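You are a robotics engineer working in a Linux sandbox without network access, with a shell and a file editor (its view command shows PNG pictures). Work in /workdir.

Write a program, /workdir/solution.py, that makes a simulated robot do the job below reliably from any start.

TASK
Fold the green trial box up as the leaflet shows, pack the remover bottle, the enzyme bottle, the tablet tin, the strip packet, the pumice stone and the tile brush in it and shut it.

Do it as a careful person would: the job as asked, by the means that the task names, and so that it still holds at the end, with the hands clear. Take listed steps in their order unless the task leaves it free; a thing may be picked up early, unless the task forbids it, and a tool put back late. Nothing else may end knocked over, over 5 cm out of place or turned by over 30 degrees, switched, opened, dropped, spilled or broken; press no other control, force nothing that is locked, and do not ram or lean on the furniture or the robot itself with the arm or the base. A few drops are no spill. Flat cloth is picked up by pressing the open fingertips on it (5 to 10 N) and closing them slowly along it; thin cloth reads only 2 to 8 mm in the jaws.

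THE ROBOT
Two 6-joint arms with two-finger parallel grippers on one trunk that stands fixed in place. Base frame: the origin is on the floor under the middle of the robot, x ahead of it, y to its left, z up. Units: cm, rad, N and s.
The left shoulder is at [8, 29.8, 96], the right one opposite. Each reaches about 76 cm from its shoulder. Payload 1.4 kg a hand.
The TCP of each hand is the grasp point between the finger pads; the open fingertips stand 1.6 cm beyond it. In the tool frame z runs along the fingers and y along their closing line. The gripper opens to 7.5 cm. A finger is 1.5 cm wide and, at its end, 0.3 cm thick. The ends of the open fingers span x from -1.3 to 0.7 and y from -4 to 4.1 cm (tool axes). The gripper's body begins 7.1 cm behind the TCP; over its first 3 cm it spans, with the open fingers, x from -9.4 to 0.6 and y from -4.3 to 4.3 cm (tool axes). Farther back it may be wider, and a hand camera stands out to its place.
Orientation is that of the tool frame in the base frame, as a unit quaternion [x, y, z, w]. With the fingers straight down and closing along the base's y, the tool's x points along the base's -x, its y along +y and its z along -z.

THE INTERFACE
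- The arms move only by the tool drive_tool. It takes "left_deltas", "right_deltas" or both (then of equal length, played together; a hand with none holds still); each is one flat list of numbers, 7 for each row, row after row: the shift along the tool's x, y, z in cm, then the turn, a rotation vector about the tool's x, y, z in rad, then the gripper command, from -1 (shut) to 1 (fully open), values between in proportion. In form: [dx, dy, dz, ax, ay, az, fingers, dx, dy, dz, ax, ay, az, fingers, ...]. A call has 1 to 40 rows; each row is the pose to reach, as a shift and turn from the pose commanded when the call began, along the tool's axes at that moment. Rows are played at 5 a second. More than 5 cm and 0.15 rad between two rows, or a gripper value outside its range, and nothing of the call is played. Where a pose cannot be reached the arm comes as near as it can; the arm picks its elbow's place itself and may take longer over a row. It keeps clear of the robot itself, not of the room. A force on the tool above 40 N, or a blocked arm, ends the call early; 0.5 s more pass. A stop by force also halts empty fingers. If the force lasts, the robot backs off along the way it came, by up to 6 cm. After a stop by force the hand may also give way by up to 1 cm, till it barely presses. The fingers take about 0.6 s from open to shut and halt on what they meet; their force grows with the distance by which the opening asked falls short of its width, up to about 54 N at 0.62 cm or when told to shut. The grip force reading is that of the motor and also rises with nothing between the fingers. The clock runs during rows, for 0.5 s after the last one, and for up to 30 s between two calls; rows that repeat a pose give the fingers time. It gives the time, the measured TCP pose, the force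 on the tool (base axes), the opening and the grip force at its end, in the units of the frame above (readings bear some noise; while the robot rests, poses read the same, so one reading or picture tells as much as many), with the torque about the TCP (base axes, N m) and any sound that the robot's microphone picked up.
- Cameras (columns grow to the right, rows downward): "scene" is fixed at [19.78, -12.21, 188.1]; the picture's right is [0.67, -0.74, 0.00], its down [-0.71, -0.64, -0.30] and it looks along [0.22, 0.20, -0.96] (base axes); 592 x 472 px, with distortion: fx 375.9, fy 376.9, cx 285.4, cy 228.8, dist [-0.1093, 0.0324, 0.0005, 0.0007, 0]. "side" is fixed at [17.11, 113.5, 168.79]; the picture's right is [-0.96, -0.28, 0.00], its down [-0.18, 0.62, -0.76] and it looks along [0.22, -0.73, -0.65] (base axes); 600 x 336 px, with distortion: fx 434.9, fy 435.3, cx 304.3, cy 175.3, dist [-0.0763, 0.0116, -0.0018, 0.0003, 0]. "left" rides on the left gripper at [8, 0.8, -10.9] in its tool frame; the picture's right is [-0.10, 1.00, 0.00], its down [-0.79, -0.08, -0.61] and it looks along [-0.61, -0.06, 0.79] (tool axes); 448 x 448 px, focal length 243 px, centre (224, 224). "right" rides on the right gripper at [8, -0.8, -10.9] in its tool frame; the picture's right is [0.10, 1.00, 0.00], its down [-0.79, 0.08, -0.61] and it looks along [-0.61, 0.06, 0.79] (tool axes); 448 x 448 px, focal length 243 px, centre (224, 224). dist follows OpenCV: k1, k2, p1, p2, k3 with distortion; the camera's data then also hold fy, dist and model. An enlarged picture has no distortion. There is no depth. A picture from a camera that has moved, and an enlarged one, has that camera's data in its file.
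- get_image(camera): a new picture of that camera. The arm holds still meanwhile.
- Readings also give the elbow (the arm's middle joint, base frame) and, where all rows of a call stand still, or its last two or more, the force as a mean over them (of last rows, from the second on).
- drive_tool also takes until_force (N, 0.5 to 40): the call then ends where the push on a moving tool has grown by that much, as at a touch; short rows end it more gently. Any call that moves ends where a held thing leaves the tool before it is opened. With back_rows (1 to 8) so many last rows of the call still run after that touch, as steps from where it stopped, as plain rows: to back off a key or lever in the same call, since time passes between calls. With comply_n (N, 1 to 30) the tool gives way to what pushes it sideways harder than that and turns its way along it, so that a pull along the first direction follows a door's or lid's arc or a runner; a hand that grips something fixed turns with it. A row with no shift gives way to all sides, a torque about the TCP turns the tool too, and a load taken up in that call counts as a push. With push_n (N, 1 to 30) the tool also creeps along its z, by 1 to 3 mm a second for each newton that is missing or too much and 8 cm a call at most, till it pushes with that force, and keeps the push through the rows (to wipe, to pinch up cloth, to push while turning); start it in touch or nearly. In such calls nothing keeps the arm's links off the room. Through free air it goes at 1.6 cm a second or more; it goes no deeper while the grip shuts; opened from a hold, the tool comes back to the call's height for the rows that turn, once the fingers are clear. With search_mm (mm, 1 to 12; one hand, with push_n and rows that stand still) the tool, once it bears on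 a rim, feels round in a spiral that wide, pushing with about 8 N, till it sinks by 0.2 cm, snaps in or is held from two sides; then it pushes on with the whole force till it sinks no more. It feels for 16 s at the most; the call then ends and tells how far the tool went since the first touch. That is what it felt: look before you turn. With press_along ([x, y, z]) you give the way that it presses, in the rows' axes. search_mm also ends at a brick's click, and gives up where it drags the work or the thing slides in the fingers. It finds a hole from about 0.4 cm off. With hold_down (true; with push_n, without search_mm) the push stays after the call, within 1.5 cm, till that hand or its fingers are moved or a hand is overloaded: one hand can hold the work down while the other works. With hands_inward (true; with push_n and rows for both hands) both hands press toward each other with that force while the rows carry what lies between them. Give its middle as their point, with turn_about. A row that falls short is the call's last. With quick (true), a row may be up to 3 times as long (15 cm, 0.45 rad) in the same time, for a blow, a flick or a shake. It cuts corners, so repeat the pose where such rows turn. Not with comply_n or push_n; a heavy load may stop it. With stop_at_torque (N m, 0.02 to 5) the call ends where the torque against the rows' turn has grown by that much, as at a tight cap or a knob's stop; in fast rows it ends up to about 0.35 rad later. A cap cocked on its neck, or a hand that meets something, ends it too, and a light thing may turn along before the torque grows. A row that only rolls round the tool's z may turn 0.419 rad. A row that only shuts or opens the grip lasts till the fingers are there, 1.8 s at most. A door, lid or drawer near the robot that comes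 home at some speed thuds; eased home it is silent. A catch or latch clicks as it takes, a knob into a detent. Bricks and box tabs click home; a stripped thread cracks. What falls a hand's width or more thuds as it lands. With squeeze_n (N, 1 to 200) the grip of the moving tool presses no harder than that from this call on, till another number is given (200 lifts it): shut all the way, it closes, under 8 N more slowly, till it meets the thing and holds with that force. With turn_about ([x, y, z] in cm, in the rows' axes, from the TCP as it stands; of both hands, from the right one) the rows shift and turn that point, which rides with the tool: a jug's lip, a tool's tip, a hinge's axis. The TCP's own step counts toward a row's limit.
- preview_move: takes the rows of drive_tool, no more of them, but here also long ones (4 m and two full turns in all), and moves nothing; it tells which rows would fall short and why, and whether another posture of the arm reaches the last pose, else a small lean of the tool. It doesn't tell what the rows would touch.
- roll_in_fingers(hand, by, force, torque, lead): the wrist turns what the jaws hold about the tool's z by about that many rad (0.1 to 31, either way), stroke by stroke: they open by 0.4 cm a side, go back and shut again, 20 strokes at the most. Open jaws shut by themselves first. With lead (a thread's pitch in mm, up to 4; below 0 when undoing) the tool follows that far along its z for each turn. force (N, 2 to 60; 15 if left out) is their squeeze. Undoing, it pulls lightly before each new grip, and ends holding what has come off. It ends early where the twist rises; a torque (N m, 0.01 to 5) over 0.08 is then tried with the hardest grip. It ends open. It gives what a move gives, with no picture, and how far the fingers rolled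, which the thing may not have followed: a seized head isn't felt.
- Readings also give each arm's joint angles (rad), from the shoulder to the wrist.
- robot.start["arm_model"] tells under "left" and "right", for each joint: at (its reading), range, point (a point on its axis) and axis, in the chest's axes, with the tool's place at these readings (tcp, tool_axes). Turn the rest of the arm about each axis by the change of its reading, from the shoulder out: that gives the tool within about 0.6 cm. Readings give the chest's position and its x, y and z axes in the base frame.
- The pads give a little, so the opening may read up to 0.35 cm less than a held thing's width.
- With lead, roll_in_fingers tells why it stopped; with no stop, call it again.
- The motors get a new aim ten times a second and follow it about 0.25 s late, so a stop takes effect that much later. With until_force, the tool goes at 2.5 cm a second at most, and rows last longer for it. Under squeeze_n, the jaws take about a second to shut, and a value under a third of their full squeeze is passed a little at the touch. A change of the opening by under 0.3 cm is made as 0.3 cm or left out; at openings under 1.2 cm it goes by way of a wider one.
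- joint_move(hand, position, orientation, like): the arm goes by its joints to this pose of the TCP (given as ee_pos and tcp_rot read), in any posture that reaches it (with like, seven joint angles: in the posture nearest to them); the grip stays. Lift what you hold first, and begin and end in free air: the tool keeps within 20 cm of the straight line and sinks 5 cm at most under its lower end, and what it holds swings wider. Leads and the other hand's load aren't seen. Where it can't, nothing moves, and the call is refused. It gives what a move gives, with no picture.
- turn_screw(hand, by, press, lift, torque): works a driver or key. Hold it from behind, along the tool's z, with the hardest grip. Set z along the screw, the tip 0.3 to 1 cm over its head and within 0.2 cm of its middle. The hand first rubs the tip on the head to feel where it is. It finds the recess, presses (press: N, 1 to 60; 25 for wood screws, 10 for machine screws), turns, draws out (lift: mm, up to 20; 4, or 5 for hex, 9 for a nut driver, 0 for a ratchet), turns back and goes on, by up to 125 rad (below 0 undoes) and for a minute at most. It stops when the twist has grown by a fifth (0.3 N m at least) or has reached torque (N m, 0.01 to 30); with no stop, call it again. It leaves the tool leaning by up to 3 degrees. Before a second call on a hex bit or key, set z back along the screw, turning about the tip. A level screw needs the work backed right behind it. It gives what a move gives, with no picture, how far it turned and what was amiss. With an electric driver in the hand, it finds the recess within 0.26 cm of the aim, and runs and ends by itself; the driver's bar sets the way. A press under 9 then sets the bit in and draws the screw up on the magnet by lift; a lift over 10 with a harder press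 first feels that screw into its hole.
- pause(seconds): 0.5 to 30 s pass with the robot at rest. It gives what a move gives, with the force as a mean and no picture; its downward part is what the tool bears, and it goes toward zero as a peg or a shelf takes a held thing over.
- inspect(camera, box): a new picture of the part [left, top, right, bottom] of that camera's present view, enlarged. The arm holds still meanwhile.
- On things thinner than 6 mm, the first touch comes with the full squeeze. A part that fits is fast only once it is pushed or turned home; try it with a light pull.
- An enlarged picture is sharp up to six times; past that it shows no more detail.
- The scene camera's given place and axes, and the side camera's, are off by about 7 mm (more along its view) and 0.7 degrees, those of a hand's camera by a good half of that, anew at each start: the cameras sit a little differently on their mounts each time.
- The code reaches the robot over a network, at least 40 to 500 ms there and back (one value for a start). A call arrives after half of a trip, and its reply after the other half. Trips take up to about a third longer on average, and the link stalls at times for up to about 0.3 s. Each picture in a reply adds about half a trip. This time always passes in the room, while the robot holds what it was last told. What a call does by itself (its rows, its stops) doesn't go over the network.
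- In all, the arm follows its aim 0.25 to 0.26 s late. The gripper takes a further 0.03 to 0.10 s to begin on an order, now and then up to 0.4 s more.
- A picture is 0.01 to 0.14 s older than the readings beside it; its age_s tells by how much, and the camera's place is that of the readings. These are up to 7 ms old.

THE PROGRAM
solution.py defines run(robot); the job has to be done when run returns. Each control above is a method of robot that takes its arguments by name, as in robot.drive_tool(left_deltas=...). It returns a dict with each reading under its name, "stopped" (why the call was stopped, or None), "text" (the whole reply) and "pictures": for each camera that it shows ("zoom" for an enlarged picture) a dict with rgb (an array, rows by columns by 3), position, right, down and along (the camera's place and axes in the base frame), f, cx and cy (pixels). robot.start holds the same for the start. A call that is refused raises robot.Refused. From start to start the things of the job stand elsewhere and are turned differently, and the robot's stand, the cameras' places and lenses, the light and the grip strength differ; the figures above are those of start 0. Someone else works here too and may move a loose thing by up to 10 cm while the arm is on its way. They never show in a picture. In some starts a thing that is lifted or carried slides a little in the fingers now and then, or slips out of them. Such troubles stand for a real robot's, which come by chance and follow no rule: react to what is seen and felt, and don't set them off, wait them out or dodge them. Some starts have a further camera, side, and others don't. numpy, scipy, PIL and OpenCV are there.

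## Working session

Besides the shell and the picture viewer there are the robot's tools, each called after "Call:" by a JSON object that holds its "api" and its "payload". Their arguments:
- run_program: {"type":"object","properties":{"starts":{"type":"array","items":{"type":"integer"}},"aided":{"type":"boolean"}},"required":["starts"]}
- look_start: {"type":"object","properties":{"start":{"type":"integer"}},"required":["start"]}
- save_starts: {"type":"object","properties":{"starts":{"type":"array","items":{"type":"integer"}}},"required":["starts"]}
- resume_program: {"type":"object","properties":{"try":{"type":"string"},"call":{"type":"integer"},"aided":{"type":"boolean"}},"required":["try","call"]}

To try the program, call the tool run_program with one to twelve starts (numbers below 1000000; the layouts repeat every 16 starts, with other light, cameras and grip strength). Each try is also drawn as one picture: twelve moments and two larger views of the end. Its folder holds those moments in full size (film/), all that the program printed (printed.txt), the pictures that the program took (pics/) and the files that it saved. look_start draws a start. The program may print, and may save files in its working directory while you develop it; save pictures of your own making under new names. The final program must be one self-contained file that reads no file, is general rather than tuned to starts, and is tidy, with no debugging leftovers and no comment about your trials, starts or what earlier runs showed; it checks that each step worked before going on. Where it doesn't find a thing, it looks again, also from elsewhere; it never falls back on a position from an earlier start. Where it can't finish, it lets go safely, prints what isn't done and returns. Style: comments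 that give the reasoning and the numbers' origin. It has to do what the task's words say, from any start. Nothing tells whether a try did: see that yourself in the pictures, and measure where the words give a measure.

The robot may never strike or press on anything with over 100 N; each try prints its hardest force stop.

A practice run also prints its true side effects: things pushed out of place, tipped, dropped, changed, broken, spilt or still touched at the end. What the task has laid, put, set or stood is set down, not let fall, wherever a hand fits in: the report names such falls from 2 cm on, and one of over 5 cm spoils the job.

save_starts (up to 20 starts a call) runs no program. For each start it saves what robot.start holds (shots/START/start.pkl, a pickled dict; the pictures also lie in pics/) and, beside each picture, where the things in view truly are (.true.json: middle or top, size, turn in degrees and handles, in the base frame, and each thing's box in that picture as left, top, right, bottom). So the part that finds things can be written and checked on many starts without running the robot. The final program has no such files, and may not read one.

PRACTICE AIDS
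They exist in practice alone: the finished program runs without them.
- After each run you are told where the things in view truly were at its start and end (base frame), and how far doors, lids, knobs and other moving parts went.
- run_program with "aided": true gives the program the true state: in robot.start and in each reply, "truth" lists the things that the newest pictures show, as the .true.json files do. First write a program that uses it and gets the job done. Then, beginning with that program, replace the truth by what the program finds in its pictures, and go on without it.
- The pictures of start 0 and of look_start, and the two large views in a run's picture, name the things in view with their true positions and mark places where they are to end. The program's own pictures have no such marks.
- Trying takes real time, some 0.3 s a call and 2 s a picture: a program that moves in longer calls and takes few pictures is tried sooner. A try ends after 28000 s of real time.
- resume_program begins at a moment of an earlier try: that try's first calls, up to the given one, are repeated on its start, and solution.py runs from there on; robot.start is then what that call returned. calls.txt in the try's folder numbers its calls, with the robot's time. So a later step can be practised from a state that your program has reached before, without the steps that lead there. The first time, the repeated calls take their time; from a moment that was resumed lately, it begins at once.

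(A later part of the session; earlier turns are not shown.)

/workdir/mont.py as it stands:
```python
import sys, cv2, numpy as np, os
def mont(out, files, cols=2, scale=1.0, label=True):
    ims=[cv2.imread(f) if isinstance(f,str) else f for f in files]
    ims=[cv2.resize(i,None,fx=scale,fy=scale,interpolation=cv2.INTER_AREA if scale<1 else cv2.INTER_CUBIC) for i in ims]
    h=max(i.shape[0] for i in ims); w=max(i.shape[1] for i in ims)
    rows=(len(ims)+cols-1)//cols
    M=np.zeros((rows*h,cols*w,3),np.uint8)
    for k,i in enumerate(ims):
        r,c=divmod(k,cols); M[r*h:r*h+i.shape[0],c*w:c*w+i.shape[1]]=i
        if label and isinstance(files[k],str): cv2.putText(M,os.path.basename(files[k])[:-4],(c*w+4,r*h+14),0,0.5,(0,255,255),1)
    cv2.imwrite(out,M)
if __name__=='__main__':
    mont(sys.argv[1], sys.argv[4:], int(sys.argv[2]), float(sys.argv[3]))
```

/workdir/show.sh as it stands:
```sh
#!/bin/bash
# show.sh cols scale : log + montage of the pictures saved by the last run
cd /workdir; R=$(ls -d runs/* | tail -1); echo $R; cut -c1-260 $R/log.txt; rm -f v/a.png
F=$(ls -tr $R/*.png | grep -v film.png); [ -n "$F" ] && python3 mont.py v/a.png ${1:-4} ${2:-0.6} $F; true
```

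```bash
cd /workdir && ./show.sh 7 0.5
```

```text
runs/058_start10
began 11:18:45
SEE flat (186, 112) moved [1.55 0.44] 1.3 now [40.29  2.15] 7.8 {'back': 28} TRUE [39.5, 1.9, 74.1] 6.0 0 {'back': 26.5}
PLAN flap 3.8002993675924954 32
  pinched 0.19 [ 0.22  1.01 -0.21] far=89 front=90 inner=95 lid=-1 top=86
  bent 0.21 [-0.36  0.32 -0.11] fwing=84 flap=124 front=90 inner=94 lid=2 top=86
  left far=89 flap=69 front=90 inner=94 lid=-1 top=86
SEE flap (235, 152) moved [1.46 0.29] 0.8 now [41.47 -1.33] 10.8 {'back': 32, 'flap': 94} TRUE [40.7, -1.5, 74.1] 9.0 0 {'back': None, 'flap': 69.4}
CHECKPOINT flap 258
PLAN shove 5 [0.87 0.5  0.  ] 0.020155085901362224 [-0.74  0.   -0.67]
STOP None ["right hand out of reach, approached as far as the arm can: row 25 (row 25: the arm would meet the robot's body; short by 0.5 cm and 0.035 rad)"] [('left', array([-1. , -1.5, -1.4]), np.float64(49.3), np.float64(4.1)), ('right', array([-0.1, -0.2,  
EXC ['run:13', 'pack_item:59', 'shove:49', 'go:345', 'travel:336', 'swing:284', 'play:222', 'send:247'] Trouble('a pose was out of reach')
took 124 s calls,real,robot: {'drive_tool': [10.0, 113.0, 43.0], 't': 703.0, 'inspect': [5.0, 7.0, 0.0], 'get_image': [3.0, 4.0, 0.0]}
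```

View /workdir/v/a.png

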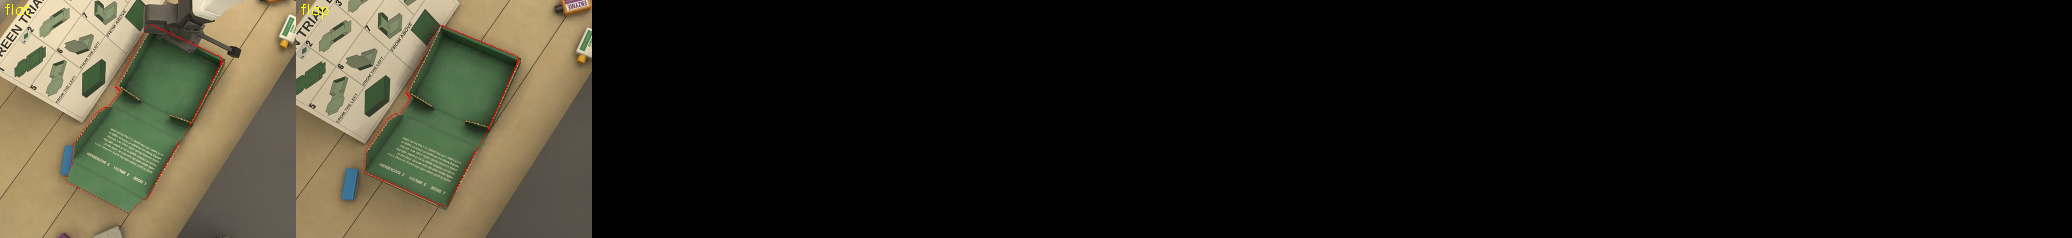

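```bash
cd /workdir && ls -la && wc -l *.py
```

```text
total 220
drwxr-xr-x  9 agent agent  4096 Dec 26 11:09 .
drwxr-xr-x 22 root  root   4096 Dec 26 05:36 ..
drwxr-xr-x  2 agent agent  4096 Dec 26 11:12 __pycache__
-rw-r--r--  1 agent agent  2257 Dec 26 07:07 an.py
-rw-r--r--  1 agent agent  2013 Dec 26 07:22 body.py
-rw-r--r--  1 agent agent  1193 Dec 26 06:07 cal.py
-rw-r--r--  1 agent agent  1996 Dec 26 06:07 cal2.py
-rw-r--r--  1 agent agent  2119 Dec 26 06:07 cal3.py
-rw-r--r--  1 agent agent  7797 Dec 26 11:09 calib.py
-rw-r--r--  1 agent agent  4373 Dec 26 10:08 core.py
-rw-r--r--  1 agent agent  6069 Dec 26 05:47 dev.py
-rw-r--r--  1 agent agent  9668 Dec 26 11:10 devh.py
-rw-r--r--  1 agent agent  1394 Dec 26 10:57 dry.py
-rw-r--r--  1 agent agent 17401 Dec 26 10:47 fold.py
-rw-r--r--  1 agent agent   631 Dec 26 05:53 fr.py
-rw-r--r--  1 agent agent   789 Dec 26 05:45 geo.py
-rw-r--r--  1 agent agent  1989 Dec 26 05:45 kin.py
-rw-r--r--  1 agent agent  9833 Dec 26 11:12 lid.py
-rw-r--r--  1 agent agent   770 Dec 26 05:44 mont.py
-rw-r--r--  1 agent agent   991 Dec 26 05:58 ol.py
drwxr-xr-x  2 agent agent  4096 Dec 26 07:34 old
-rw-r--r--  1 agent agent  4329 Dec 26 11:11 pack.py
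drwxr-xr-x  2 agent agent  4096 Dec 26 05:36 pics
-rw-r--r--  1 agent agent   757 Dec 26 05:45 rect.py
-rw-r--r--  1 agent agent 19201 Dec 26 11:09 rig.py
drwxr-xr-x 71 agent agent  4096 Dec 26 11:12 runs
drwxr-xr-x 18 agent agent  4096 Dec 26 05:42 shots
-rwxr-xr-x  1 agent agent   283 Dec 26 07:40 show.sh
-rw-r--r--  1 agent agent  1043 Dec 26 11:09 solution.py
-rw-r--r--  1 agent agent   530 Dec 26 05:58 st.py
drwxr-xr-x  3 agent agent  4096 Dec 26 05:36 start0
-rw-r--r--  1 agent agent   917 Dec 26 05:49 top.py
-rw-r--r--  1 agent agent   710 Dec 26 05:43 tr.py
drwxr-xr-x  2 agent agent  4096 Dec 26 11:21 v
-rw-r--r--  1 agent agent  8255 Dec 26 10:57 vis.py
    34 an.py
    37 body.py
    22 cal.py
    39 cal2.py
    36 cal3.py
   159 calib.py
   126 core.py
   103 dev.py
   142 devh.py
    22 dry.py
   327 fold.py
    11 fr.py
    15 geo.py
    43 kin.py
   191 lid.py
    13 mont.py
    20 ol.py
    74 pack.py
    14 rect.py
   421 rig.py
    17 solution.py
    10 st.py
    17 top.py
    19 tr.py
   173 vis.py
  2085 total
```

```bash
cd /workdir && cat core.py
```

```text
import re
from collections import namedtuple
from itertools import product

import cv2
import numpy as np
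from scipy.optimize import least_squares
from scipy.spatial import cKDTree
from scipy.spatial.distance import cdist
from scipy.spatial.transform import Rotation

HANDS = ("left", "right")
TABLE = 74.0
U, V, UP = np.eye(3)
rad = np.radians


LOG = [lambda *a: None]


def log(*a):
    LOG[0](*a)


class Trouble(Exception):
    """A step could not be done."""


def unit(v):
    v = np.array(v, float)
    return v / np.linalg.norm(v)


def wrap(angle):
    return (angle + np.pi) % (2 * np.pi) - np.pi


def turn(axis, angle):
    """Rotation matrix about a unit axis (angle in rad)."""
    return rotmat(np.multiply(axis, angle))


def rotvec(R):
    return cv2.Rodrigues(np.ascontiguousarray(R))[0].ravel()


def rotmat(v):
    return cv2.Rodrigues(np.array(v, float))[0]


def cross(a, b):
    return a[..., [1, 2, 0]] * b[..., [2, 0, 1]] - a[..., [2, 0, 1]] * b[..., [1, 2, 0]]


def frame(z, y):
    """Tool orientation with the fingers along z, closing as nearly as possible along y."""
    z = unit(z)
    y = np.array(y, float)
    y = unit(y - z * (y @ z))
    return np.column_stack([cross(y, z), y, z])


JOINTS = [0, 1, 3, 4, 5, 6]
STIFFNESS = np.array([80, 80, 80, 10, 10, 10.0])
UPRIGHT = np.array([0, 0, 1, 1, 1, 0]) * np.pi / 2
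TIP = 1.3


class Arm:
    def __init__(self, model, chest):
        self.at = np.array(model["at"])[JOINTS]
        self.limits = np.array(model["range"])[JOINTS]
        self.points = np.array(model["point"])[JOINTS] + chest
        self.axes = np.array([unit(model["axis"][j]) for j in JOINTS])
        self.tcp = np.array(model["tcp"]) + chest
        self.tool = Rotation.from_matrix(np.array(model["tool_axes"]).T).as_matrix()
        p, self.down, points, axes = self.chain(UPRIGHT)
        self.senses = np.sign((axes * [UP, V, V, V, U, UP]).sum(1))
        wrist = np.r_[points[5][:2], points[4][2]]
        self.wrist = self.down.T @ (wrist - p)
        self.links = np.diff([complex(x, z) for x, _, z in (*points[:4], wrist)])

    def chain(self, q):
        R, t, points, axes = np.eye(3), np.zeros(3), [], []
        for point, axis, angle in zip(self.points, self.axes, q - self.at):
            points.append(R @ point + t)
            axes.append(R @ axis)
            r = turn(axis, angle)
            t, R = t + R @ (point - r @ point), R @ r
        return R @ self.tcp + t, R @ self.tool, np.array(points), np.array(axes)

    def inverse(self, p, R):
        """Joint angles for a pose, elbow up (None: too far)."""
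        x, y, z = p + R @ self.wrist - self.points[0]
        yaw = np.arctan2(y, x)
        M = turn(UP, -yaw) @ R @ self.down.T
        pitch, roll, spin = np.arctan2(M[0, 2], M[2, 2]), -np.arcsin(np.clip(M[1, 2], -1, 1)), np.arctan2(M[1, 0], M[1, 1])
        shoulder, upper, fore, last = self.links
        span = complex(np.hypot(x, y), z) - shoulder - last * np.exp(-1j * pitch)
        bend = (abs(span) ** 2 - abs(upper) ** 2 - abs(fore) ** 2) / (2 * abs(upper) * abs(fore))
        if abs(bend) > 1:
            return None
        elbow = np.angle(fore / upper) + np.arccos(bend)
        lift = np.angle((upper + fore * np.exp(-1j * elbow)) / span)
        return wrap(UPRIGHT + self.senses * [yaw, lift, elbow, pitch - lift - elbow, roll, spin])


HAND_SPHERES = np.array([(*p, 2.2) for p in np.linspace((8.85, 0, -12), (1.06, 0, -10.5), 4)]
                        + [(x, y, -6.3, 1.85) for x in (-8.85, -4.5, -0.2) for y in (-5.3, 0, 5.3)]
                        + [(-4.4, 0, z, 3.95) for z in (-11, -14, -17)])
FINGER_SPHERES = np.array([(-0.1, 0.15, 0.7, 0.7), (-0.4, 0.4, -1, 1), (-0.5, 0.9, -3, 1.2), (-3.3, 0.7, -3, 1.2)])
PLATE = np.array([-20, -42.1, 79.8]), np.array([15.7, 42.1, 85.0])


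def spheres(chain, width):
    p, R, points, _ = chain
    fingers = FINGER_SPHERES + [0, width / 2, 0, 0]
    hand = np.vstack([fingers, fingers * [1, -1, 1, 1], HAND_SPHERES])
    t = np.linspace(0, 1, 7)[:, None]
    centres = np.vstack([hand[:, :3] @ R.T + p, points[4] + t[::3] * (points[3] - points[4]), points[3] + t * (points[2] - points[3])])
    return centres, np.r_[hand[:, 3], [3.95] * 3, [5.55] * 7]


def plate_gap(centres, radii):
    d = np.maximum(PLATE[0] - centres, centres - PLATE[1])
    return (np.linalg.norm(np.maximum(d, 0), axis=1) - radii).min()
```

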